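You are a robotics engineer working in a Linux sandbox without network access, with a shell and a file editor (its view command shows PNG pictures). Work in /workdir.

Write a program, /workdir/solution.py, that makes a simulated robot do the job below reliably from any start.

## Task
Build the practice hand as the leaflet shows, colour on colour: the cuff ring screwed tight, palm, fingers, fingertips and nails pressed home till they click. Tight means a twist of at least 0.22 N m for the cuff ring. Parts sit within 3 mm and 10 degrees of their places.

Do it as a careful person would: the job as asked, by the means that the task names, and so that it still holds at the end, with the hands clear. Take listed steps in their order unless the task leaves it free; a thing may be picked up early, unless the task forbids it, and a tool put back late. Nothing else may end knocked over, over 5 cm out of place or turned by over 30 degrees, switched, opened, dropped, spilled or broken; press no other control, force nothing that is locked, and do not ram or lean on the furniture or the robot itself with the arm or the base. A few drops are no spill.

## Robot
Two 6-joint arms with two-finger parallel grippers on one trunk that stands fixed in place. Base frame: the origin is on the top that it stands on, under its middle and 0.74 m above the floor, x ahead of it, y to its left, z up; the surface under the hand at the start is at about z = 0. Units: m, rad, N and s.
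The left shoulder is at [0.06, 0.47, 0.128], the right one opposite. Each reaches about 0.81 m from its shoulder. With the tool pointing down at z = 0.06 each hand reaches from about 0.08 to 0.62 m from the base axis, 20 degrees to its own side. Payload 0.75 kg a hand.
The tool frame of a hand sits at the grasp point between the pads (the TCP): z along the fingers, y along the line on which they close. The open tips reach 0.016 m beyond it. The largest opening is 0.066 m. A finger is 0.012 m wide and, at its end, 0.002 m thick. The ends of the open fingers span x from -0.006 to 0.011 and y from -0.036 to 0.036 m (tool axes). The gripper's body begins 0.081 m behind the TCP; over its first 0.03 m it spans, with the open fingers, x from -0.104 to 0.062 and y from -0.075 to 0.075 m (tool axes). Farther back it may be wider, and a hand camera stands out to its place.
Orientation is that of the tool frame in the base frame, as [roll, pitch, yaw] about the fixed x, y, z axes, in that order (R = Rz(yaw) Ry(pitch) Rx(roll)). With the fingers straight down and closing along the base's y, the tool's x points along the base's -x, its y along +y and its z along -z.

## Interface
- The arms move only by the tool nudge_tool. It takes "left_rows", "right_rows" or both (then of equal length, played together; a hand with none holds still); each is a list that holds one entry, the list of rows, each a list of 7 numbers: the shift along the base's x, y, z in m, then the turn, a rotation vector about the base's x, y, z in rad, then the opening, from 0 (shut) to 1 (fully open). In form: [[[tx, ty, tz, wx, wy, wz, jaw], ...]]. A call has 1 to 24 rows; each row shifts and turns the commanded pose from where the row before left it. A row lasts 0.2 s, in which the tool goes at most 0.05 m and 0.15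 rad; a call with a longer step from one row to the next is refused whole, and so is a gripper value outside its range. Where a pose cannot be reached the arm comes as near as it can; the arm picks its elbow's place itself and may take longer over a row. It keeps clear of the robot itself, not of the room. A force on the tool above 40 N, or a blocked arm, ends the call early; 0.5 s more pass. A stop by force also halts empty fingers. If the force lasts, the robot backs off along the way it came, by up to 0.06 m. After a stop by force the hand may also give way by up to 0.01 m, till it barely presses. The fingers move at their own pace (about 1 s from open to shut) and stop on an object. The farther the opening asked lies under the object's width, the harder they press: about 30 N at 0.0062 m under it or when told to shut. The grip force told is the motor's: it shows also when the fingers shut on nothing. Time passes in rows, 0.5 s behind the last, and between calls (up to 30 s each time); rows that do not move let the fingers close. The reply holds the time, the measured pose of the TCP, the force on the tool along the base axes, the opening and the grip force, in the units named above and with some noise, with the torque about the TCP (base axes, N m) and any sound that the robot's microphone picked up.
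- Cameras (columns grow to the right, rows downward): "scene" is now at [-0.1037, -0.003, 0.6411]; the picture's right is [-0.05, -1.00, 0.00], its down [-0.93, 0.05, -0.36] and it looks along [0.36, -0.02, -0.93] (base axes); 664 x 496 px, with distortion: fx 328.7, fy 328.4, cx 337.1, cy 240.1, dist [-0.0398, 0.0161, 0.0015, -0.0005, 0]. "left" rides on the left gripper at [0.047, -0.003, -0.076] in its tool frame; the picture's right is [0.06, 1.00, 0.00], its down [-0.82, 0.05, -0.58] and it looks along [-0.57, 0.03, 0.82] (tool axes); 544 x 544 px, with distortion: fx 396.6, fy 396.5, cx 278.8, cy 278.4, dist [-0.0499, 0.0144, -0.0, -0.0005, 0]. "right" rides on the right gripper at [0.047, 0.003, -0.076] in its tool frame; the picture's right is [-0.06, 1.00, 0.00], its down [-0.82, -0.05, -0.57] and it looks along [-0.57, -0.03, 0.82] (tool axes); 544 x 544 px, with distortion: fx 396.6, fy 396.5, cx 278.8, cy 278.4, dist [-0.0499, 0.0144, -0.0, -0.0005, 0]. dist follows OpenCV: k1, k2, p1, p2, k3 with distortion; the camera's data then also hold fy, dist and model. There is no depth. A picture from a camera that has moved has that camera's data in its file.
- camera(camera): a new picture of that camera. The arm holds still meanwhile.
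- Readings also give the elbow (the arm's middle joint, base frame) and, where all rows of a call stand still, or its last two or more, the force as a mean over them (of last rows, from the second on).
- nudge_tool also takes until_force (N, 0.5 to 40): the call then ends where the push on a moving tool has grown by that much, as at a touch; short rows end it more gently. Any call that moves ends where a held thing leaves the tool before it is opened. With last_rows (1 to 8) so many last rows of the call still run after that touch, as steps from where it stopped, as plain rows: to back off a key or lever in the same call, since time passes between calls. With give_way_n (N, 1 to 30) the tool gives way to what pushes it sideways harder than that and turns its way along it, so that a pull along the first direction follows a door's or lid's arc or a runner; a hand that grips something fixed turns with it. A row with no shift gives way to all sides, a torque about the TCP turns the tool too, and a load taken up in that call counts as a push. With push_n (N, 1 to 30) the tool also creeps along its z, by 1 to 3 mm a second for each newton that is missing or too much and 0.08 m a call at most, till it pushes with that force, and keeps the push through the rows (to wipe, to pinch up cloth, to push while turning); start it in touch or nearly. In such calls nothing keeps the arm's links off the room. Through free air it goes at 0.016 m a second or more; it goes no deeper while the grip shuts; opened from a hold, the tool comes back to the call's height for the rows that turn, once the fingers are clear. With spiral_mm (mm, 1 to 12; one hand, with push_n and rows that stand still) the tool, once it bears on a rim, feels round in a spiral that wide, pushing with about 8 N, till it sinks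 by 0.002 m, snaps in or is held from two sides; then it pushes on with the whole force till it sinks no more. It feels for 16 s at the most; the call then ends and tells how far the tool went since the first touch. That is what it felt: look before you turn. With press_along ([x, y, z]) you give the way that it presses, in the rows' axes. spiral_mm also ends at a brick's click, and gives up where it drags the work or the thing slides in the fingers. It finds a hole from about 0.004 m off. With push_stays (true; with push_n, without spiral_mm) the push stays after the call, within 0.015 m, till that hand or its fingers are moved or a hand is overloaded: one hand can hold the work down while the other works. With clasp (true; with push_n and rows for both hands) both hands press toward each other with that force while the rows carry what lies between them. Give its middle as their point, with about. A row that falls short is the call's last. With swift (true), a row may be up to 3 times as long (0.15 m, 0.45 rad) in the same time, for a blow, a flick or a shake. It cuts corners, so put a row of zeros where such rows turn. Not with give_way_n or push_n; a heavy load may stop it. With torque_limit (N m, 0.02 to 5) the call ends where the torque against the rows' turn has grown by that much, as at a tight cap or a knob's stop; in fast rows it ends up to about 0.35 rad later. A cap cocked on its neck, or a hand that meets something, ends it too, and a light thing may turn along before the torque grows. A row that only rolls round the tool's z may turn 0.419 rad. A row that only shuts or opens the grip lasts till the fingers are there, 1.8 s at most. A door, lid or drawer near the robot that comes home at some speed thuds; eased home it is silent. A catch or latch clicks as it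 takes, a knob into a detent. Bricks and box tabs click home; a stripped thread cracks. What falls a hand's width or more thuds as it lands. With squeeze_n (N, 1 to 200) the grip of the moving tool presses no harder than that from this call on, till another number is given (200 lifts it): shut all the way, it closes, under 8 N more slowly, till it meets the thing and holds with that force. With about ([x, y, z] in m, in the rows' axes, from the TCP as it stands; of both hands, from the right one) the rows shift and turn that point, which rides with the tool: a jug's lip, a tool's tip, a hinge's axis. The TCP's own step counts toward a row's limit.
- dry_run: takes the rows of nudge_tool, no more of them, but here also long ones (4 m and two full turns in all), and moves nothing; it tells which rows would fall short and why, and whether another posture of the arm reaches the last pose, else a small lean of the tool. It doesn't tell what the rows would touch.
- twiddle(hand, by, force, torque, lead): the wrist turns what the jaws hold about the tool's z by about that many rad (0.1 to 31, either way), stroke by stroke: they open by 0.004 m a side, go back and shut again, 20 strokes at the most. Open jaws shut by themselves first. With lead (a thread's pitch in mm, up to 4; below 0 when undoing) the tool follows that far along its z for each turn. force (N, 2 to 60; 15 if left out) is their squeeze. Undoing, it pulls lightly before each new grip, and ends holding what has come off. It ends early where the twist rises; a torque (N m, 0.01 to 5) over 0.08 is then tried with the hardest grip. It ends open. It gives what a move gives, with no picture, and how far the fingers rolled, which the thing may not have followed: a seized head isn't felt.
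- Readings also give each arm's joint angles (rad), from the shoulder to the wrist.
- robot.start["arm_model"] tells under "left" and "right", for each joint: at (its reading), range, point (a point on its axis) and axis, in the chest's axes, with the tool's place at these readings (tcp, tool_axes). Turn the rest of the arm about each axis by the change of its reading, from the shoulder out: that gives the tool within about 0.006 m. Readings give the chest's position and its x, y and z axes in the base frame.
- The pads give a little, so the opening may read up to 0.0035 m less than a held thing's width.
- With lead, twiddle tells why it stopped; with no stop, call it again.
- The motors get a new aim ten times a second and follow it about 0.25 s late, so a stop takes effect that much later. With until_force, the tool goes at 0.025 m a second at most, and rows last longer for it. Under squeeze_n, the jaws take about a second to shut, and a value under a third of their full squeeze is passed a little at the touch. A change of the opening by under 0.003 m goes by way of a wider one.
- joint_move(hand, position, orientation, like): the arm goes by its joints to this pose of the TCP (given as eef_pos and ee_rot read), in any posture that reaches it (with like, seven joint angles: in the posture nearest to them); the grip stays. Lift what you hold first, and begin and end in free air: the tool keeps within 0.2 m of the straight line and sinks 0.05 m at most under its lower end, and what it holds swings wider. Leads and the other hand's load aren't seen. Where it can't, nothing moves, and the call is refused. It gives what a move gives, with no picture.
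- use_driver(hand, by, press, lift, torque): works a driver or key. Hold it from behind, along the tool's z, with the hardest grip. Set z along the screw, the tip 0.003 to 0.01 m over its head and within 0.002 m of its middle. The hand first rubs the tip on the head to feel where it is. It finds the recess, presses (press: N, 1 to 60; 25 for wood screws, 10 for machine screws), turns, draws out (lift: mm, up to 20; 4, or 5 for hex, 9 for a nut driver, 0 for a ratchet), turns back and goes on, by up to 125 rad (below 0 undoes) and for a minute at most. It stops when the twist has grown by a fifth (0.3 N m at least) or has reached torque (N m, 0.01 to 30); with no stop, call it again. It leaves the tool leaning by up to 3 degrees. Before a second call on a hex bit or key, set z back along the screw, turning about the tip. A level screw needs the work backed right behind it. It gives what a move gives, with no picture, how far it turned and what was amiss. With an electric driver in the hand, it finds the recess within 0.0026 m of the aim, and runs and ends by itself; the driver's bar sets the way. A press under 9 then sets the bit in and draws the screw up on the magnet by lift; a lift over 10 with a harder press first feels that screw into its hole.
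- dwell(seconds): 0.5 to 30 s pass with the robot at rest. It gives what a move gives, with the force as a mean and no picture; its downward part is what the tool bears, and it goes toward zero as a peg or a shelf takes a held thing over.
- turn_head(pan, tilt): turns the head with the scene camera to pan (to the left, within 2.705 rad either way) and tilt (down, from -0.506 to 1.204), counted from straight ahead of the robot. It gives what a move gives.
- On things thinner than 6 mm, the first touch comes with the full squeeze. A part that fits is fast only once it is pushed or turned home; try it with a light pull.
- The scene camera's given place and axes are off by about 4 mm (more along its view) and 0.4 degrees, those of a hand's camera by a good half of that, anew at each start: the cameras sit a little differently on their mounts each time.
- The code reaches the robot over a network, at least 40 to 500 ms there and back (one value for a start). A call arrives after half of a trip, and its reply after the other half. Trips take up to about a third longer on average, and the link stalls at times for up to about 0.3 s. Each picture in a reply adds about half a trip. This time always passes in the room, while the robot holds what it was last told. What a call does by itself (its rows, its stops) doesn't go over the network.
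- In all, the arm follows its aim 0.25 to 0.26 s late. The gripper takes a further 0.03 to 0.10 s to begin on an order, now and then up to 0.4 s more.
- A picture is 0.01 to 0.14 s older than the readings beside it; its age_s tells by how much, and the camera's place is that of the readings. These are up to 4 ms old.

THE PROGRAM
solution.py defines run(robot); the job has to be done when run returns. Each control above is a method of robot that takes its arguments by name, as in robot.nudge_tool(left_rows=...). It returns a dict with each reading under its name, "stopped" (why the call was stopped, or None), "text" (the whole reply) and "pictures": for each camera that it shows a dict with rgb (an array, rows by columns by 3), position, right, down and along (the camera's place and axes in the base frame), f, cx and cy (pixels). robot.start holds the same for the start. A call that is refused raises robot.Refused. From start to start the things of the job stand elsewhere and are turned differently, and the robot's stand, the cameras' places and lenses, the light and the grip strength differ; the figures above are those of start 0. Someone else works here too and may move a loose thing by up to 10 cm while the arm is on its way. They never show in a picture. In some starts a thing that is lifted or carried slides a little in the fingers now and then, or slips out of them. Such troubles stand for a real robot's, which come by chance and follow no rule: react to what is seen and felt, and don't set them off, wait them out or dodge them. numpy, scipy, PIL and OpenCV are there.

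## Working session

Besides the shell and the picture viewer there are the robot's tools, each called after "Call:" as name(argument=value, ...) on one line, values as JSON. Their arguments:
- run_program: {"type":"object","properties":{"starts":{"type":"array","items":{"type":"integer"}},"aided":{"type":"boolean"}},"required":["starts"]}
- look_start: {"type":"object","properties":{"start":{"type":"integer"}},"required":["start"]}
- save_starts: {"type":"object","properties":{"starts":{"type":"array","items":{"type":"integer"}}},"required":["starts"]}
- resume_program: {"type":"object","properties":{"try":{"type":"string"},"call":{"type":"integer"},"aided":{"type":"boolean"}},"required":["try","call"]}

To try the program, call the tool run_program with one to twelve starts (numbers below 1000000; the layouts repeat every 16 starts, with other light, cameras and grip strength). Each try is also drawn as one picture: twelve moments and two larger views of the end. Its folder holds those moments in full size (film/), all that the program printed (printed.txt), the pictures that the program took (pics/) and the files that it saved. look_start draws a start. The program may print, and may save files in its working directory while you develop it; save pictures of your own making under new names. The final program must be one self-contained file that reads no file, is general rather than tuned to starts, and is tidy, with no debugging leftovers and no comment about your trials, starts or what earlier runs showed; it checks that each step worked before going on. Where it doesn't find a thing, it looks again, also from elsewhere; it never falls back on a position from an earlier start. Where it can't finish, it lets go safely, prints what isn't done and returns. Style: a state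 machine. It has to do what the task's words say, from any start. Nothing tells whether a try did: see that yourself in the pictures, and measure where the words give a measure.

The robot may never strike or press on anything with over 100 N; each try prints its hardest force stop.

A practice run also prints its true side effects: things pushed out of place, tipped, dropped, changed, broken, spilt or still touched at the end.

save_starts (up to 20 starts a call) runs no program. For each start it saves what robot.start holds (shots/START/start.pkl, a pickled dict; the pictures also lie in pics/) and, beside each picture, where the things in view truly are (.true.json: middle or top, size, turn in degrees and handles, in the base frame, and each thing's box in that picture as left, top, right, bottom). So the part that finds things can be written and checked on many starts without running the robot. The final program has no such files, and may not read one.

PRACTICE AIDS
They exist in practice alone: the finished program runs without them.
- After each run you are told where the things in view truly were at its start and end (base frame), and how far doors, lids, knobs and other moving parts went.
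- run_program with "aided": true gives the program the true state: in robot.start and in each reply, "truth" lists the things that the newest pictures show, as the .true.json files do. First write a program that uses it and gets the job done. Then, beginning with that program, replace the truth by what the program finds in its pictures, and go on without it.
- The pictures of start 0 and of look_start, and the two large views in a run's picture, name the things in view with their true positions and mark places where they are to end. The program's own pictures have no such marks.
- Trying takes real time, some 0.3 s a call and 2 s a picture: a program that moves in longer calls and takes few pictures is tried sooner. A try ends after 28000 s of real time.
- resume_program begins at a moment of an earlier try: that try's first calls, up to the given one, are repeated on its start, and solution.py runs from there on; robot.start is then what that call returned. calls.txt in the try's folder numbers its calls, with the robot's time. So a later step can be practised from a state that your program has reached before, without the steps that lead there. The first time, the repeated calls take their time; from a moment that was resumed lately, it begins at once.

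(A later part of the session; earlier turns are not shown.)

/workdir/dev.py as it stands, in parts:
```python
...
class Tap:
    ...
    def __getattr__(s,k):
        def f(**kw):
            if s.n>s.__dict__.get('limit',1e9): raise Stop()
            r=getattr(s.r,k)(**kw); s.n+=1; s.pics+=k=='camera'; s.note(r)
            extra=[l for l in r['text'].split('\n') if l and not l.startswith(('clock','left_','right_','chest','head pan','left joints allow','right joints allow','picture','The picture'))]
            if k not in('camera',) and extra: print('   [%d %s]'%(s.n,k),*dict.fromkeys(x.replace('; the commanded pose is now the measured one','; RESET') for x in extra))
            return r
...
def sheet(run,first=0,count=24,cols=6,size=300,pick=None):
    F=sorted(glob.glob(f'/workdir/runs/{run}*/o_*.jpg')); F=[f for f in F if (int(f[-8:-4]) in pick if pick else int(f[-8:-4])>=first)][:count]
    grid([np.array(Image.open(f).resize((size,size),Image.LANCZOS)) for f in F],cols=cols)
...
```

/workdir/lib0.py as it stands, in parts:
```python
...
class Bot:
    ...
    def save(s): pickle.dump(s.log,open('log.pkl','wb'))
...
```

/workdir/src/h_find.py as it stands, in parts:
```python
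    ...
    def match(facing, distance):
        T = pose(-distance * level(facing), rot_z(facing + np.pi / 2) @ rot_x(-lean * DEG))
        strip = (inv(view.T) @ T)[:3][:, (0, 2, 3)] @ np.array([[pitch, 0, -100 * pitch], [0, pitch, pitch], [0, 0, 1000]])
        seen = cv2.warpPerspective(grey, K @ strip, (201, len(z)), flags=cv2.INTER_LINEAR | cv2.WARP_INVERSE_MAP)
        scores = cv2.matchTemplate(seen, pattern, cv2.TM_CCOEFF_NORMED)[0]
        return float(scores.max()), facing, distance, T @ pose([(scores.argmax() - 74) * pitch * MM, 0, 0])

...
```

Call:
run_program(starts=[0,5,9,3,10], aided=true)

```text
start 0: the program ran to its end; ended at 1002 s after 731 calls; force stops 0; side effects: none; picture: runs/031_start0/film.png
truly, at the start (base frame, m): practice hand base middle [0.161, -0.006, 0.019], turned 76.0 degrees; wrist piece middle [0.105, 0.125, 0.025], turned 120.0 degrees; cuff ring middle [0.31, -0.044, 0.008], turned 93.0 degrees; palm piece middle [0.065, -0.289, 0.055], turned -166.0 degrees; red-banded finger middle [0.054, 0.218, 0.019], turned 170.0 degrees; red-banded fingertip middle [0.148, 0.193, 0.018], turned -58.0 degrees; red nail tip middle [0.229, -0.234, 0.03], turned -88.0 degrees; yellow-banded finger middle [0.263, 0.134, 0.035], turned 67.0 degrees; yellow-banded fingertip middle [0.199, 0.234, 0.03], turned -155.0 degrees; yellow nail tip middle [0.232, -0.33, 0.03], turned -88.0 degrees; green-banded finger middle [0.35, 0.019, 0.027], turned 103.0 degrees; green-banded fingertip middle [0.348, 0.207, 0.022], turned 138.0 degrees; green nail tip middle [0.228, -0.186, 0.03], turned -88.0 degrees; blue-banded finger middle [0.374, 0.389, 0.026], turned 104.0 degrees; blue-banded fingertip middle [0.351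, 0.058, 0.021], turned 96.0 degrees; blue nail tip middle [0.226, -0.138, 0.03], turned -88.0 degrees
truly, at the end (base frame, m): practice hand base middle [0.147, 0.007, 0.019], turned -12.0 degrees; wrist piece middle [0.147, 0.007, 0.05], turned -13.0 degrees; cuff ring middle [0.147, 0.007, 0.026], turned -154.0 degrees; palm piece middle [0.132, 0.012, 0.117], turned -12.0 degrees; red-banded finger middle [0.035, -0.107, 0.01], turned -14.0 degrees; red-banded fingertip middle [0.148, 0.193, 0.018], turned -58.0 degrees; red nail tip middle [0.229, -0.234, 0.03], turned -88.0 degrees; yellow-banded finger middle [0.121, 0.022, 0.187], turned -20.0 degrees; yellow-banded fingertip middle [0.199, 0.234, 0.03], turned -155.0 degrees; yellow nail tip middle [0.232, -0.33, 0.03], turned -88.0 degrees; green-banded finger middle [0.136, 0.009, 0.189], turned -12.0 degrees; green-banded fingertip middle [0.348, 0.207, 0.022], turned 138.0 degrees; green nail tip middle [0.228, -0.186, 0.03], turned -88.0 degrees; blue-banded finger middle [0.161, 0.004, 0.184], turned -13.0 degrees; blue-banded fingertip middle [0.351, 0.058, 0.021], turned 96.0 degrees; blue nail tip middle [0.226, -0.138, 0.03], turned -88.0 degrees
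 seated 7 tight True {'the palm': 1, 'the purple finger': 1, 'the red finger': 8, 'clearing the hands': 16} 731 calls 1698 s

start 5: the program ran to its end; ended at 1258 s after 1001 calls; force stops 0; side effects: hand little nail is still touched; picture: runs/031_start5/film.png
truly, at the start (base frame, m): practice hand base middle [0.136, 0.022, 0.019], turned 178.0 degrees; wrist piece middle [0.053, -0.121, 0.025], turned 52.0 degrees; cuff ring middle [0.026, -0.284, 0.008], turned -57.0 degrees; palm piece middle [0.336, -0.271, 0.055], turned -82.0 degrees; red-banded finger middle [0.108, 0.216, 0.019], turned -59.0 degrees; red-banded fingertip middle [0.286, -0.074, 0.018], turned -18.0 degrees; red nail tip middle [0.187, -0.235, 0.03], turned -90.0 degrees; yellow-banded finger middle [0.382, 0.058, 0.025], turned 143.0 degrees; yellow-banded fingertip middle [0.376, 0.213, 0.02], turned 166.0 degrees; yellow nail tip middle [0.187, -0.331, 0.03], turned -90.0 degrees; green-banded finger middle [0.179, 0.418, 0.027], turned -124.0 degrees; green-banded fingertip middle [0.257, 0.198, 0.032], turned -41.0 degrees; green nail tip middle [0.187, -0.187, 0.03], turned -90.0 degrees; blue-banded finger middle [0.127, -0.08, 0.026], turned -23.0 degrees; blue-banded fingertip middle [0.193, 0.151, 0.03], turned 141.0 degrees; blue nail tip middle [0.187, -0.139, 0.03], turned -90.0 degrees
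truly, at the end (base frame, m): practice hand base middle [0.14, 0.021, 0.019], turned 84.0 degrees; wrist piece middle [0.14, 0.021, 0.05], turned 83.0 degrees; cuff ring middle [0.14, 0.021, 0.026], turned 149.0 degrees; palm piece middle [0.136, 0.006, 0.117], turned 83.0 degrees; red-banded finger middle [0.132, -0.047, 0.131], turned 83.0 degrees; red-banded fingertip middle [0.131, -0.049, 0.159], turned 82.0 degrees; red nail tip middle [0.186, -0.236, 0.03], turned -90.0 degrees; yellow-banded finger middle [0.135, -0.015, 0.183], turned 82.0 degrees; yellow-banded fingertip middle [0.135, -0.017, 0.219], turned 82.0 degrees; yellow nail tip middle [0.186, -0.332, 0.03], turned -90.0 degrees; green-banded finger middle [0.138, 0.01, 0.189], turned 83.0 degrees; green-banded fingertip middle [0.138, 0.01, 0.229], turned 74.0 degrees; green nail tip middle [0.186, -0.188, 0.03], turned -90.0 degrees; blue-banded finger middle [0.141, 0.035, 0.184], turned 83.0 degrees; blue-banded fingertip middle [0.141, 0.037, 0.221], turned 84.0 degrees; blue nail tip middle [0.187, -0.14, 0.03], turned -90.0 degrees
stopped seated 13 tight True {'the ring': 1, 'the purple finger': 2.5, 'the blue finger': 1, 'the green finger': 1, 'the purple tip': 1, 'the green tip': 1, 'the red tip': 2.5} 1001 calls 2255 s

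start 9: the program ran to its end; ended at 1165 s after 837 calls; force stops 0; side effects: none; picture: runs/031_start9/film.png
truly, at the start (base frame, m): practice hand base middle [0.195, -0.003, 0.019], turned 180.0 degrees; wrist piece middle [0.34, -0.045, 0.025], turned -81.0 degrees; cuff ring middle [0.091, -0.22, 0.008], turned -178.0 degrees; palm piece middle [0.321, -0.241, 0.055], turned 39.0 degrees; red-banded finger middle [0.358, 0.074, 0.019], turned 80.0 degrees; red-banded fingertip middle [0.437, 0.331, 0.018], turned -159.0 degrees; red nail tip middle [0.203, -0.23, 0.03], turned -81.0 degrees; yellow-banded finger middle [0.325, 0.234, 0.025], turned -90.0 degrees; yellow-banded fingertip middle [0.335, 0.392, 0.02], turned -135.0 degrees; yellow nail tip middle [0.217, -0.325, 0.03], turned -81.0 degrees; green-banded finger middle [0.003, 0.111, 0.027], turned -86.0 degrees; green-banded fingertip middle [0.153, 0.129, 0.022], turned -80.0 degrees; green nail tip middle [0.196, -0.183, 0.03], turned -81.0 degrees; blue-banded finger middle [0.127, 0.288, 0.026], turned 88.0 degrees; blue-banded fingertip middle [0.215, 0.357, 0.03], turned 145.0 degrees; blue nail tip middle [0.189, -0.135, 0.03], turned -81.0 degrees
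truly, at the end (base frame, m): practice hand base middle [0.193, 0.001, 0.019], turned -140.0 degrees; wrist piece middle [0.193, 0.001, 0.05], turned -140.0 degrees; cuff ring middle [0.193, 0.001, 0.026], turned -153.0 degrees; palm piece middle [0.206, 0.01, 0.117], turned -140.0 degrees; red-banded finger middle [0.245, 0.045, 0.131], turned -140.0 degrees; red-banded fingertip middle [0.247, 0.047, 0.159], turned -139.0 degrees; red nail tip middle [0.196, -0.235, 0.03], turned -82.0 degrees; yellow-banded finger middle [0.221, 0.024, 0.183], turned -140.0 degrees; yellow-banded fingertip middle [0.222, 0.026, 0.219], turned -138.0 degrees; yellow nail tip middle [0.219, 0.03, 0.234], turned -137.0 degrees; green-banded finger middle [0.201, 0.008, 0.189], turned -139.0 degrees; green-banded fingertip middle [0.202, 0.008, 0.229], turned -138.0 degrees; green nail tip middle [0.197, 0.012, 0.247], turned -137.0 degrees; blue-banded finger middle [0.182, -0.008, 0.184], turned -140.0 degrees; blue-banded fingertip middle [0.181, -0.009, 0.221], turned -139.0 degrees; blue nail tip middle [0.178, -0.004, 0.238], turned -140.0 degrees
 seated 17 tight True {'the palm': 1, 'the yellow finger': 2, 'the purple finger': 2, 'the green finger': 1, 'the blue tip': 1, 'the red nail': 8, 'clearing the hands': 16} 837 calls 2042 s

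start 3: the program ran to its end; ended at 1370 s after 1001 calls; force stops 1, the hardest at 49 N; side effects: none; picture: runs/031_start3/film.png
truly, at the start (base frame, m): practice hand base middle [0.272, 0.008, 0.019], turned -141.0 degrees; wrist piece middle [0.145, 0.127, 0.025], turned 6.0 degrees; cuff ring middle [0.156, -0.235, 0.008], turned 127.0 degrees; palm piece middle [0.228, -0.476, 0.055], turned 117.0 degrees; red-banded finger middle [0.469, 0.326, 0.019], turned -142.0 degrees; red-banded fingertip middle [0.354, 0.22, 0.018], turned 85.0 degrees; red nail tip middle [0.229, -0.23, 0.03], turned -90.0 degrees; yellow-banded finger middle [0.018, 0.294, 0.025], turned -117.0 degrees; yellow-banded fingertip middle [-0.004, 0.186, 0.02], turned 48.0 degrees; yellow nail tip middle [0.23, -0.326, 0.03], turned -90.0 degrees; green-banded finger middle [0.339, 0.259, 0.009], turned 83.0 degrees; green-banded fingertip middle [0.105, 0.256, 0.022], turned 88.0 degrees; green nail tip middle [0.23, -0.182, 0.03], turned -90.0 degrees; blue-banded finger middle [0.362, 0.408, 0.026], turned -139.0 degrees; blue-banded fingertip middle [0.283, 0.421, 0.021], turned -31.0 degrees; blue nail tip middle [0.23, -0.134, 0.03], turned -90.0 degrees
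truly, at the end (base frame, m): practice hand base middle [0.276, 0.012, 0.019], turned 77.0 degrees; wrist piece middle [0.276, 0.012, 0.05], turned 76.0 degrees; cuff ring middle [0.276, 0.012, 0.026], turned -121.0 degrees; palm piece middle [0.272, -0.004, 0.117], turned 77.0 degrees; red-banded finger middle [0.261, -0.055, 0.131], turned 77.0 degrees; red-banded fingertip middle [0.26, -0.058, 0.159], turned 77.0 degrees; red nail tip middle [0.228, -0.231, 0.03], turned -90.0 degrees; yellow-banded finger middle [0.268, -0.024, 0.183], turned 76.0 degrees; yellow-banded fingertip middle [0.267, -0.026, 0.219], turned 76.0 degrees; yellow nail tip middle [0.228, -0.327, 0.03], turned -90.0 degrees; green-banded finger middle [0.274, 0.001, 0.189], turned 76.0 degrees; green-banded fingertip middle [0.274, 0.0, 0.229], turned 72.0 degrees; green nail tip middle [0.228, -0.183, 0.03], turned -90.0 degrees; blue-banded finger middle [0.28, 0.025, 0.184], turned 77.0 degrees; blue-banded fingertip middle [0.28, 0.027, 0.221], turned 76.0 degrees; blue nail tip middle [0.349, -0.317, 0.003], turned -33.0 degrees
stopped seated 13 tight True {'the ring': 1, 'the green finger': 2, 'the purple tip': 1, 'the red tip': 2, 'the blue nail': 3, 'the purple nail': 3} 1001 calls 2389 s

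start 10: the program ran to its end; ended at 639 s after 382 calls; force stops 0; side effects: none; picture: runs/031_start10/film.png
truly, at the start (base frame, m): practice hand base middle [0.298, 0.005, 0.019], turned 52.0 degrees; wrist piece middle [0.101, 0.191, 0.025], turned -48.0 degrees; cuff ring middle [0.027, -0.16, 0.008], turned 116.0 degrees; palm piece middle [0.367, -0.291, 0.013], turned -108.0 degrees; red-banded finger middle [0.339, 0.416, 0.019], turned 73.0 degrees; red-banded fingertip middle [0.419, 0.253, 0.018], turned 0.0 degrees; red nail tip middle [0.187, -0.256, 0.03], turned -90.0 degrees; yellow-banded finger middle [0.13, 0.056, 0.025], turned -77.0 degrees; yellow-banded fingertip middle [0.189, 0.379, 0.02], turned 87.0 degrees; yellow nail tip middle [0.188, -0.352, 0.03], turned -90.0 degrees; green-banded finger middle [0.112, 0.299, 0.027], turned -157.0 degrees; green-banded fingertip middle [0.335, 0.163, 0.022], turned 112.0 degrees; green nail tip middle [0.187, -0.208, 0.03], turned -90.0 degrees; blue-banded finger middle [0.111, -0.05, 0.026], turned 151.0 degrees; blue-banded fingertip middle [0.16, 0.01, 0.021], turned -170.0 degrees; blue nail tip middle [0.187, -0.16, 0.03], turned -90.0 degrees
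truly, at the end (base frame, m): practice hand base middle [0.296, 0.009, 0.019], turned 25.0 degrees; wrist piece middle [0.296, 0.009, 0.05], turned 25.0 degrees; cuff ring middle [0.296, 0.009, 0.026], turned 133.0 degrees; palm piece middle [0.381, -0.312, 0.013], turned -117.0 degrees; red-banded finger middle [0.339, 0.416, 0.019], turned 73.0 degrees; red-banded fingertip middle [0.419, 0.253, 0.018], turned 0.0 degrees; red nail tip middle [0.187, -0.256, 0.03], turned -90.0 degrees; yellow-banded finger middle [0.13, 0.056, 0.025], turned -77.0 degrees; yellow-banded fingertip middle [0.189, 0.379, 0.02], turned 87.0 degrees; yellow nail tip middle [0.188, -0.352, 0.03], turned -90.0 degrees; green-banded finger middle [0.112, 0.299, 0.027], turned -157.0 degrees; green-banded fingertip middle [0.335, 0.163, 0.022], turned 112.0 degrees; green nail tip middle [0.187, -0.208, 0.03], turned -90.0 degrees; blue-banded finger middle [0.111, -0.05, 0.026], turned 151.0 degrees; blue-banded fingertip middle [0.16, 0.01, 0.021], turned -170.0 degrees; blue nail tip middle [0.187, -0.16, 0.03], turned -90.0 degrees
 seated 2 tight True {'the palm': 8, 'clearing the hands': 16} 382 calls 1005 s
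```

```bash
cd /workdir; cat > lg.py <<'EOF'
"""lg.py RUN [from to] [-v]: a compact view of a log"""
import sys,re,glob
a=[x for x in sys.argv[1:] if x[0]!='-']; v='-v' in sys.argv; b='-b' in sys.argv
lo,hi=(int(a[1]),int(a[2])) if len(a)>2 else (0,99999); n=0
for l in open(glob.glob(f'/workdir/runs/{a[0]}/log.txt')[0]):
    m=re.match(r'(?:#|  look |  recognise |  RESPIN |   \[|    (?:settle|lower|press|draw_out|roll) )(\d+)',l)
    if m: n=int(m.group(1))
    if not lo<=n<=hi: continue
    l=l.rstrip()
    if not v:
        if re.match(r'#\d+ (CHOOSE|GRASP|CARRY|PUT|LET_GO|SURVEY)|  recognise|    roll|    settle|    screw|    press|.* is in place|   \[\d+ nudge_tool\] heard: snap$',l): continue
        if l.startswith('  look') and ('FAIL' not in l or b): continue
        if l.startswith('    run missing [] bad []'): continue
        if b and re.match(r'    (lower|draw_out|lift True|move_base)',l): continue
        if l.startswith('  look'): l=l.split(' d[')[0]
    print(re.sub(r'-0\.0\b|(?<=\d)\.0\b',lambda m:'0' if m.group(0)[0]=='-' else '',l).replace(', ',',').replace('; the commanded pose is now the measured one','')[:170])
EOF
python3 lg.py 031_start9
```

```text
#0 READY finding the parts
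  RESPIN 9 base [  -0.05   -0.07   -0.1     0.02    0.18 -157.38]
  look 31 l FAIL |blue tip m0.38 n107
    run missing [] bad [('blue tip',[-5.2,3.2,-9.2],0,0)]
#75 TURN_BASE finding the parts
    move_base left [ 1.14 -0.68 -0.02 -0.07 -0.13  5.14] [('base',[0.193,-0.002,0.019],-135,0,[0,0.038])]
#89 APPROACH the wrist l 0.3 L12 b0
    lift True in hand [-0.5,0,-1.5,0,-0.2,0] w32.7
    lower 114 off [-0.4,0.2,0.6,0,0,0] F [0,2,4] w32.7
    let_go TRUE wrist [0,0,0,0] tilt 0
#120 APPROACH the ring l 6.9 L30 b270
    lift True in hand [0.2,0,-0.4,0.3,0.1,-0.3] w57
    lower 153 off [-0.7,0.2,4.9,-0.3,0.4,-0.1] F [-1,-8,10] w57
    let_go TRUE ring [0,0,4,89] tilt 0
#159 SCREW the ring
#183 SCREW the ring
#206 SCREW the ring
   [224 nudge_tool] stopped in row 6 (left hand): the torque grew by the amount asked; RESET
#236 APPROACH the palm r 4.4 L0 b0 ->(0.07,-0.16)
    lift True in hand [-0.1,-0.5,-0.1,0.8,-0.1,0] w22.8
    lower 256 off [-1.5,0.7,0.4,0.2,0.4,0.2] F [0,-2,17] w22.8
    let_go TRUE palm [202,47,-62,70] tilt 0
#261 APPROACH the palm r 0 L0 b180
    lift True in hand [0.3,-0.7,-0.1,0.3,0.1,0.2] w22.8
  look 276 r FAIL |palm m0.77 n598
  look 278 r FAIL |palm m0.76 n601
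    lower 286 off [-0.9,-0.6,0.9,0,0,0.1] F [1,3,4] w22.8
    let_go TRUE palm [-1,1,0,0] tilt 0
#292 APPROACH the yellow finger r 2.9 L60 b180
    lift True in hand [-0.6,-0.3,0.3,1.7,-0.2,0.3] w16.3
  look 307 r FAIL |yellow finger m0.79 n217
  look 307 r FAIL |yellow finger m0.79 n217
  look 307 r FAIL |yellow finger m0.79 n217
  look 307 r FAIL |yellow finger m0.79 n217
  look 307 r FAIL |yellow finger m0.79 n217
  look 307 r FAIL |yellow finger m0.79 n217
the yellow finger: the palm is not where it was
#307 RECOVER the yellow finger
    draw_out 308 off [2.2,-0.9,30,-0.4,-0.3,0.3] F [1,2,4] w16
    lower 314 off [-1.7,0.6,-0.8,0.1,0.6,0.1] F [-4,-1,18] w16.3
    let_go TRUE yellow finger [267,198,-158,-65] tilt 0
#319 APPROACH the yellow finger r 1.3 L12 b180
    lift True in hand [-0.2,0,-0.6,-1,0.2,-3.6] w16.7
    lower 340 off [0.4,-0.5,1.2,-0.2,0.1,0] F [0,0,7] w16.7
    let_go TRUE yellow finger [-2,0,0,0] tilt 0
#345 APPROACH the purple finger r 2.1 L24 b230
  look 357 r FAIL |purple finger m0.31 n164
    lift True in hand [0.6,1,-4.1,-3.3,-1.9,2.3] w15.6
  look 359 r FAIL |purple finger m0.37 n159
  look 359 r FAIL |purple finger m0.35 n163
  look 359 r FAIL |purple finger m0.37 n169
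the purple finger: the purple finger is not where it was
#359 RECOVER the purple finger
    draw_out 360 off [-0.7,-0.2,31.2,-0.1,0.2,0.2] F [1,2,2] w15.6
    lower 367 off [2,0.7,-1.4,0.2,-0.3,0] F [1,1,11] w15.6
    let_go no truth
#372 APPROACH the purple finger r 1.9 L12 b170
    lift True in hand [-0.7,-0.3,-0.2,1.6,0.3,-1.1] w14.8
    lower 395 off [0,-0.3,0.7,-0.1,-0.1,0.1] F [1,1,10] w14.8
    let_go no truth
#400 APPROACH the green finger l 5.3 L12 b30 ->(0.05,0.14)
    lift True in hand [0,0,-0.3,-0.2,0,-0.6] w18.2
    lower 419 off [2.2,1.3,-0.2,0.2,-0.8,0.4] F [1,5,16] w18.2
    let_go TRUE green finger [34,-193,-162,31] tilt 0
#424 APPROACH the blue finger l 1.2 L12 b350
    lift True in hand [-0.6,0,-0.2,-0.5,0.1,0.1] w16
    lower 447 off [-0.5,0,0.6,0,0.1,0.1] F [2,-3,9] w16
    let_go TRUE blue finger [-2,0,0,0] tilt 0
#452 APPROACH the green finger l 0.9 L12 b350
    lift True in hand [0.7,0,-0.6,0.1,-0.1,-0.2] w17.1
    lower 475 off [-0.5,0,1,0.2,0,0.2] F [2,-3,10] w17.1
    let_go TRUE green finger [-1,0,0,1] tilt 0
#480 APPROACH the red finger l 1.5 L12 b350
    lift True in hand [0.2,0.1,-0.6,0.2,0.2,-0.3] w19.4
  look 496 l FAIL |red finger m0.36 n194
    lower 503 off [-0.2,0.3,0.7,0,0.1,0] F [0,0,8] w19
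    let_go TRUE red finger [-1,0,0,0] tilt 0
#508 APPROACH the purple tip l 3.8 L24 b90
    lift True in hand [-0.6,-0.1,-0.1,0.4,0.6,-0.1] w14.8
    lower 531 off [0.1,0.1,0.8,0,0,-0.2] F [0,-4,4] w14.8
    let_go no truth
#537 APPROACH the blue tip l 3.2 L55 b40
  look 541 l FAIL |blue tip m0.23 n176
  look 541 l FAIL |blue tip m0.08 n182
the blue tip: the blue tip is not where it was
#541 RECOVER the blue tip
    run missing [] bad [('blue tip',[5.9,6,-8.8],0,0)]
#552 APPROACH the blue tip l 4.4 L50 b10
    lift True in hand [-1.3,-0.3,-4.9,-0.6,5,-1.5] w14.8
    lower 573 off [2.2,1.2,5.3,0.1,-1,0.3] F [-1,-3,7] w14.8
    let_go TRUE blue tip [-1,0,1,1] tilt 0
#579 APPROACH the green tip l 1.2 L12 b0
    lift True in hand [0.3,-0.1,-0.6,0.2,-0.8,0.6] w16.3
    lower 602 off [-0.7,0,0.7,0.2,-0.2,0.1] F [1,-2,11] w16.3
    let_go TRUE green tip [-1,0,1,2] tilt 0
#607 APPROACH the yellow tip l 1.9 L24 b0
    lift True in hand [0.4,-0.2,-0.6,0.4,0.1,1] w16
    lower 629 off [-0.4,0.3,0.5,0.2,0,-0.3] F [3,-6,6] w16
    let_go TRUE yellow tip [-1,-1,1,2] tilt 0
#634 APPROACH the red tip l 2.8 L24 b40
    lift True in hand [-0.1,0.1,-0.5,-0.3,-0.5,0] w19.8
    lower 654 off [-0.2,0.4,0.3,-0.1,-0.2,0.2] F [0,0,8] w19.8
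    let_go TRUE red tip [-1,-1,1,1] tilt 0
#659 APPROACH the blue nail r 0.5 L24 b180
    lift True in hand [-0.6,2,-0.3,-3.4,-0.2,3.8] w2.7
    lower 682 off [-1,-1.1,0.1,-0.1,0.6,0.2] F [0,5,8] w2.7
    let_go TRUE blue nail [-2,0,0,0] tilt 2
#687 APPROACH the yellow nail r 0.5 L24 b180
    lift True in hand [-0.5,1.6,0,-1.7,-1,2.1] w2.3
  look 701 r FAIL |yellow nail m0.30 n99
    lower 713 off [0.4,-1.2,5.2,-0.5,0.6,0] F [-1,1,6] w2.3
    let_go TRUE yellow nail [-2,0,-1,3] tilt 1
#719 APPROACH the purple nail r 0.3 L16 b180
    lift True in hand [0.7,1.5,-0.2,-2.6,-1.2,2.6] w1.9
    lower 741 off [-0.4,-0.5,2.2,-0.4,0.4,-0.1] F [-1,0,6] w1.9
    let_go no truth
#747 APPROACH the green nail r 0.3 L16 b180
    lift True in hand [-1.3,1.7,0.4,-2.7,-1.9,2.3] w2.7
    lower 768 off [-0.1,-0.5,5.2,-0.3,0.6,0.1] F [2,10,8] w2.3
    let_go TRUE green nail [0,0,0,3] tilt 1
the red nail: no hand can bring it to its place
#778 RECOVER the red nail
the red nail: no hand can bring it to its place
#784 RECOVER the red nail
the red nail: no hand can bring it to its place
#791 RECOVER the red nail
the red nail: no hand can bring it to its place
#799 RECOVER the red nail
the red nail: no hand can bring it to its place
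#807 RECOVER the red nail
the red nail: no hand can bring it to its place
#814 RECOVER the red nail
the red nail: no hand can bring it to its place
#822 RECOVER the red nail
the red nail: no hand can bring it to its place
#830 RECOVER the red nail
#833 FINISH the red nail
Not done: red nail
```

```bash
cd /workdir; python3 lg.py 031_start0 240 800 | uniq; echo ======; python3 lg.py 031_start10 200 400 | uniq
```

```text
    lift True in hand [0.1,0.1,0,0.2,0,0] w22.8
    lower 249 off [5,-0.3,-0.6,-0.1,-0.9,0] F [1,-5,20] w22.8
    let_go TRUE palm [-100,-166,-62,88] tilt 0
#254 APPROACH the palm r 0 L0 b0
    lift True in hand [-0.4,-0.3,-1.3,0.5,-0.3,0] w23.1
  look 268 r FAIL |palm m0.83 n569
  look 270 r FAIL |palm m0.82 n573
    lower 276 off [0.4,1.5,13.3,0.4,-0.2,0] F [1,1,13] w23
    draw_out 277 off [-0.1,1.7,19.2,0.3,-0.1,0] F [0,0,-3] w23.1
  look 279 r FAIL |palm m0.82 n577
    lower 286 off [-2.2,0.3,1.2,-0.1,0.3,-0.2] F [-1,4,6] w23.1
    let_go TRUE palm [-1,1,0,0] tilt 0
#291 APPROACH the purple finger l 6.9 L12 b0 ->(0.10,0.17)
    lift True in hand [1.1,-0.1,-1.9,0.4,0.2,0.2] w15.3
    lower 310 off [0.1,0.5,0.5,0,0,-0.2] F [-1,1,16] w15.3
    let_go no truth
#315 APPROACH the purple finger l 2.7 L55 b250
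  look 329 l FAIL |purple finger m0.35 n159
    lift False in hand [-0.6,5.9,-1.2,-3.5,2,11.2] w14.8
    lower 340 off [0.2,-1.2,8,-0.5,0.2,0.2] F [-1,2,7] w14.8
    draw_out 341 off [-0.2,-0.5,15.8,-0.4,0.3,0] F [1,-2,-2] w14.8
    lower 349 off [0.2,-1.3,8.6,-0.6,-0.1,0.1] F [-1,3,6] w14.8
    draw_out 350 off [0.4,-0.8,16.2,-0.3,0.3,0.3] F [-1,0,-4] w14.8
    lower 361 off [0,-0.5,0.7,-0.3,-0.1,0.1] F [1,4,5] w14.8
    let_go no truth
#366 APPROACH the blue finger l 1.9 L12 b170
    lift True in hand [0.7,0,-0.7,-0.2,0,-0.5] w16.4
    lower 390 off [-0.3,-0.3,0.6,-0.6,0,0.1] F [2,-8,7] w16.2
    let_go TRUE blue finger [-1,-1,0,-1] tilt 0
#395 APPROACH the green finger l 1 L12 b170
    lift True in hand [0,-0.2,-0.8,0.6,-0.2,0.1] w17.5
  look 413 l FAIL |green finger m0.72 n145
  look 413 l FAIL |green finger m0.69 n148
    lower 421 off [-0.1,0.4,0.9,-0.1,-0.1,-0.1] F [4,-6,11] w17.1
    let_go TRUE green finger [-1,-1,0,0] tilt 0
#426 APPROACH the yellow finger l 3.7 L24 b340
    lift True in hand [0.8,-0.3,-1.2,1.8,0.4,0.3] w17.2
    lower 454 off [-0.6,-0.3,0.3,-0.2,0,0.2] F [-2,1,6] w17.2
    let_go TRUE yellow finger [-1,-1,0,-1] tilt 0
#459 APPROACH the red finger l 3.1 L12 b40
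  look 472 l FAIL |red finger m0.30 n174
  look 472 l FAIL |red finger m0.27 n178
    lift True in hand [-1.1,1.5,1,-9.4,-0.4,1.4] w19.7
    lower 487 off [-3,-1.5,9.3,-0.8,-0.1,-0.2] F [-4,-6,13] w19.5
    draw_out 488 off [-3.1,0.4,13.7,-0.1,0.1,-0.1] F [-1,1,-4] w19.5
    lower 498 off [-3,-0.5,9.2,-0.3,-0.1,-0.3] F [-6,-4,16] w19.5
    draw_out 500 off [-3.4,3.8,15.3,1,0.4,-0.3] F [-3,0,-4] w19.5
  look 502 l FAIL |red finger m0.68 n144
    lower 509 off [-1.8,-1.3,10.1,-0.7,0,-0.7] F [-5,-12,10] w19.5
    draw_out 510 off [-2.2,3.3,13.3,0.6,0.4,-0.5] F [-2,2,-3] w19.5
  look 512 l FAIL |red finger m0.69 n139
    lower 519 off [-0.4,-0.7,13.4,-0.3,-0.1,-0.2] F [-6,-5,18] w19.3
    draw_out 519 off [-0.4,-0.7,13.4,-0.3,-0.1,-0.2] F [-6,-5,18] w19.3
  look 521 l FAIL |red finger m0.56 n141
    lower 528 off [-2.4,-0.3,11.9,-0.3,-0.1,-0.2] F [-5,-3,18] w19.3
    draw_out 529 off [-2.1,3,13.8,0.6,0.2,0] F [-4,1,-5] w19.3
  look 531 l FAIL |red finger m0.61 n140
    lower 540 off [-1.8,-0.3,2.9,-0.2,0,-0.3] F [-5,-9,9] w19.3
   [546 nudge_tool] heard: pop
  look 547 l FAIL |red finger m0.61 n158
    draw_out 552 off [7.2,8.4,13.6,3.7,-0.6,0.9] F [-2,1,-4] w19.3
  look 554 l FAIL |red finger m0.63 n148
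    lower 563 off [0.6,-1.5,1.4,-0.1,-0.2,0.1] F [0,-4,9] w19.3
  look 572 l FAIL |red finger m0.59 n159
    draw_out 577 off [3.5,5.6,20.9,5.1,-1.9,3.3] F [0,2,-3] w19.3
  look 579 l FAIL |red finger m0.65 n147
    lower 589 off [0.2,0,1.1,-0.6,0,-0.2] F [-2,-4,7] w19.3
  look 601 l FAIL |red finger m0.58 n160
    draw_out 605 off [-1.4,1.1,14.2,0,1.8,0.1] F [0,0,-3] w19.3
  look 607 l FAIL |red finger m0.63 n140
    lower 611 off [-1.9,-2.6,0.8,0.1,-0.2,0.1] F [0,-2,8] w19.3
  look 622 l FAIL |red finger m0.61 n177
    draw_out 626 off [-1,-5.8,16.9,2.4,-1,2] F [0,1,-4] w19.3
  look 628 l FAIL |red finger m0.62 n141
    lower 638 off [-1.8,-4.6,0.9,-0.8,0.3,-0.3] F [-1,-3,4] w19.3
  look 650 l FAIL |red finger m0.60 n170
  look 650 l FAIL |red finger m0.61 n171
   [654 nudge_tool] heard: thud
  look 657 l FAIL |red finger m0.02 n151
  look 657 l FAIL |red finger m0.11 n123
the red finger: the red finger is not where it was
#657 RECOVER the red finger
  look 666 r FAIL |red finger m0.07 n157
  look 668 r FAIL |red finger m0.06 n136
  look 670 r FAIL |red finger m0.04 n189
    run missing [] bad [('base',[3.1,-3.6,-6.3],13,0),('yellow finger',[-5.7,-13.7,-4.5],11,-28),('wrist',[3,-3.7,-6.1],4,0),('palm',[3.2,-6.6,-5],3,0)]
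the red finger: no hand can bring it to its place
#676 RECOVER the red finger
    run missing [] bad [('base',[3.1,-3.6,-6.2],13,0),('yellow finger',[-5.7,-13.7,-4.5],11,-28),('wrist',[3,-3.7,-6.1],4,0),('palm',[3.1,-6.6,-5],3,0)]
the red finger: no hand can bring it to its place
#686 RECOVER the red finger
    run missing [] bad [('base',[3.1,-3.6,-6.2],13,0),('yellow finger',[-5.7,-13.7,-4.4],11,-28),('wrist',[3,-3.7,-6.1],4,0),('palm',[3.1,-6.5,-5],3,0)]
the red finger: no hand can bring it to its place
#694 RECOVER the red finger
    run missing [] bad [('base',[3.1,-3.6,-6.2],13,0),('yellow finger',[-5.6,-13.6,-4.4],11,-28),('wrist',[3,-3.7,-6.1],4,0),('palm',[3.2,-6.5,-5],3,0)]
the red finger: no hand can bring it to its place
#701 RECOVER the red finger
    run missing [] bad [('base',[3.1,-3.6,-6.2],13,0),('yellow finger',[-5.7,-13.6,-4.5],11,-28),('wrist',[3,-3.7,-6.1],4,0),('palm',[3.2,-6.5,-5],3,0)]
the red finger: no hand can bring it to its place
#709 RECOVER the red finger
    run missing [] bad [('base',[3.1,-3.6,-6.2],13,0),('yellow finger',[-5.7,-13.6,-4.4],11,-28),('wrist',[3,-3.7,-6.1],4,0),('palm',[3.2,-6.5,-5],3,0)]
the red finger: no hand can bring it to its place
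#717 RECOVER the red finger
    run missing [] bad [('base',[3.1,-3.6,-6.2],13,0),('yellow finger',[-5.7,-13.6,-4.4],11,-28),('wrist',[3,-3.6,-6.1],4,0),('palm',[3.2,-6.5,-5],3,0)]
the red finger: no hand can bring it to its place
#724 RECOVER the red finger
#727 FINISH the red finger
Not done: red finger,red tip,yellow tip,green tip,blue tip,purple tip,red nail,yellow nail,green nail,blue nail,purple nail
======
#211 SCREW the ring
   [225 nudge_tool] stopped in row 7 (left hand): the torque grew by the amount asked; RESET
#235 APPROACH the palm r 10.1 L54 b90 ->(0.10,0.18)
the palm: the palm is not where it was
#249 RECOVER the palm
    run missing [] bad [('base',[6.5,-0.6,-6.3],0,0),('red finger',[8.3,-1.7,-0.6],-1,0),('red tip',[7.4,-1.3,0.1],0,0),('green tip',[7.3,-1.5,-0.4],0,0),('yellow tip',[8
#256 APPROACH the palm r 5.1 L72 b90
the palm: the palm is not where it was
#267 RECOVER the palm
    run missing [] bad [('base',[6.6,-0.6,-6.3],0,0),('red finger',[8.3,-1.6,-0.6],-1,0),('red tip',[7.4,-1.2,0.1],0,0),('green tip',[7.4,-1.5,-0.4],0,0),('yellow tip',[8
#274 APPROACH the palm r 8 L72 b90
the palm: the palm is not where it was
#285 RECOVER the palm
    run missing [] bad [('base',[6.6,-0.6,-6.3],0,0),('red finger',[8.3,-1.6,-0.6],-1,0),('red tip',[7.5,-1.2,0.1],0,0),('green tip',[7.4,-1.5,-0.4],0,0),('yellow tip',[8
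#292 APPROACH the palm r 9.4 L50 b90
the palm: the palm is not where it was
#303 RECOVER the palm
    run missing [] bad [('base',[6.7,-0.6,-6.3],0,0),('red finger',[8.3,-1.6,-0.6],-1,0),('red tip',[7.5,-1.2,0.1],0,0),('green tip',[7.4,-1.4,-0.4],0,0),('yellow tip',[8
#310 APPROACH the palm r 11.3 L72 b90
the palm: the palm is not where it was
#321 RECOVER the palm
    run missing [] bad [('base',[6.7,-0.6,-6.3],0,0),('red finger',[8.3,-1.6,-0.6],-1,0),('red tip',[7.5,-1.1,0.1],0,0),('green tip',[7.5,-1.4,-0.4],0,0),('yellow tip',[8
#328 APPROACH the palm r 12.9 L50 b90
the palm: the palm is not where it was
#339 RECOVER the palm
    run missing [] bad [('base',[6.8,-0.5,-6.3],0,0),('red finger',[8.3,-1.6,-0.6],-1,0),('red tip',[7.5,-1.1,0.1],0,0),('green tip',[7.5,-1.4,-0.4],0,0),('yellow tip',[8
#346 APPROACH the palm r 15.1 L72 b90
the palm: the palm is not where it was
#357 RECOVER the palm
    run missing [] bad [('base',[6.7,-0.6,-6.3],0,0),('red finger',[8.3,-1.6,-0.6],-1,0),('red tip',[7.5,-1.1,0.1],0,0),('green tip',[7.5,-1.4,-0.4],0,0),('yellow tip',[8
#364 APPROACH the palm r 16.2 L50 b90
the palm: the palm is not where it was
#375 RECOVER the palm
#378 FINISH the palm
Not done: palm,red finger,yellow finger,green finger,blue finger,purple finger,red tip,yellow tip,green tip,blue tip,purple tip,red nail,yellow nail,green nail,blue nail,
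```

```bash
cd /workdir; python3 lg.py 031_start10 235 286 -v | cut -c1-120| grep -v 'run missing'; python3 -c "
import dev; dev.sheet('031_start10',first=236,count=6,cols=6,size=300); a=dev.np.array(dev.Image.open('v/m.png')); dev.sheet('031_start0',pick=[325,329,463,465,472,476,478,490,502,512,531,547],cols=6,size=300); b=dev.np.array(dev.Image.open('v/m.png')); dev.Image.fromarray(dev.np.vstack([a,b])).save('v/m.png')"; ls runs/031_start0/o_04[5-9]*
```

```text
  look 235 l ok |ring m0.65 n213 d[-0.1,0.1,0.3,0.2,-0.2,-0.2] |wrist m0.76 n233 d[-0.2,0.3,-0.3,-0.1,0.1,-0.2]
#235 CHOOSE the ring
#235 APPROACH the palm r 10.1 L54 b90 ->(0.10,0.18)
  look 241 r ok |palm m0.81 n197 d[0.9,0.5,0.6,-0.2,-0.5,0.2]
  look 241 r ok |palm m0.81 n196 d[0,0,0.1,0,0,0]
#241 GRASP the palm
  look 243 r ok |palm m0.76 n174 d[0,-0.1,0,-0.1,0.2,-0.1]
    settle 249 [1.6,2.3,12.8]
the palm: the palm is not where it was
#249 RECOVER the palm
#252 SURVEY the palm
  look 256 r ok |palm m0.75 n264 d[0.2,0.2,0.9,0.1,0.2,-0.7]
#256 CHOOSE the palm
#256 APPROACH the palm r 5.1 L72 b90
  look 259 r ok |palm m0.80 n154 d[1,0.1,-0.4,0.2,-0.4,0.4]
  look 259 r ok |palm m0.80 n154 d[0,0,-0.2,0,-0.1,0]
#259 GRASP the palm
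  look 261 r ok |palm m0.81 n202 d[-0.1,0.2,0.4,-0.1,0.4,-0.1]
    settle 267 [-1.5,4,1.9]
the palm: the palm is not where it was
#267 RECOVER the palm
#270 SURVEY the palm
  look 274 r ok |palm m0.63 n142 d[2,-3.4,0,0.3,0.1,-2.8]
#274 CHOOSE the palm
#274 APPROACH the palm r 8 L72 b90
  look 277 r ok |palm m0.79 n156 d[1.2,-0.5,-0.3,-0.4,-0.3,-0.1]
  look 277 r ok |palm m0.79 n158 d[0,0,-0.2,-0.1,-0.1,0]
#277 GRASP the palm
  look 279 r ok |palm m0.76 n207 d[-0.3,0.6,0.3,0.3,0.4,0]
    settle 285 [-0.1,5.3,8.4]
the palm: the palm is not where it was
#285 RECOVER the palm
runs/031_start0/o_0459.jpg
runs/031_start0/o_0463.jpg
runs/031_start0/o_0465.jpg
runs/031_start0/o_0472.jpg
runs/031_start0/o_0475.jpg
runs/031_start0/o_0479.jpg
runs/031_start0/o_0490.jpg
```

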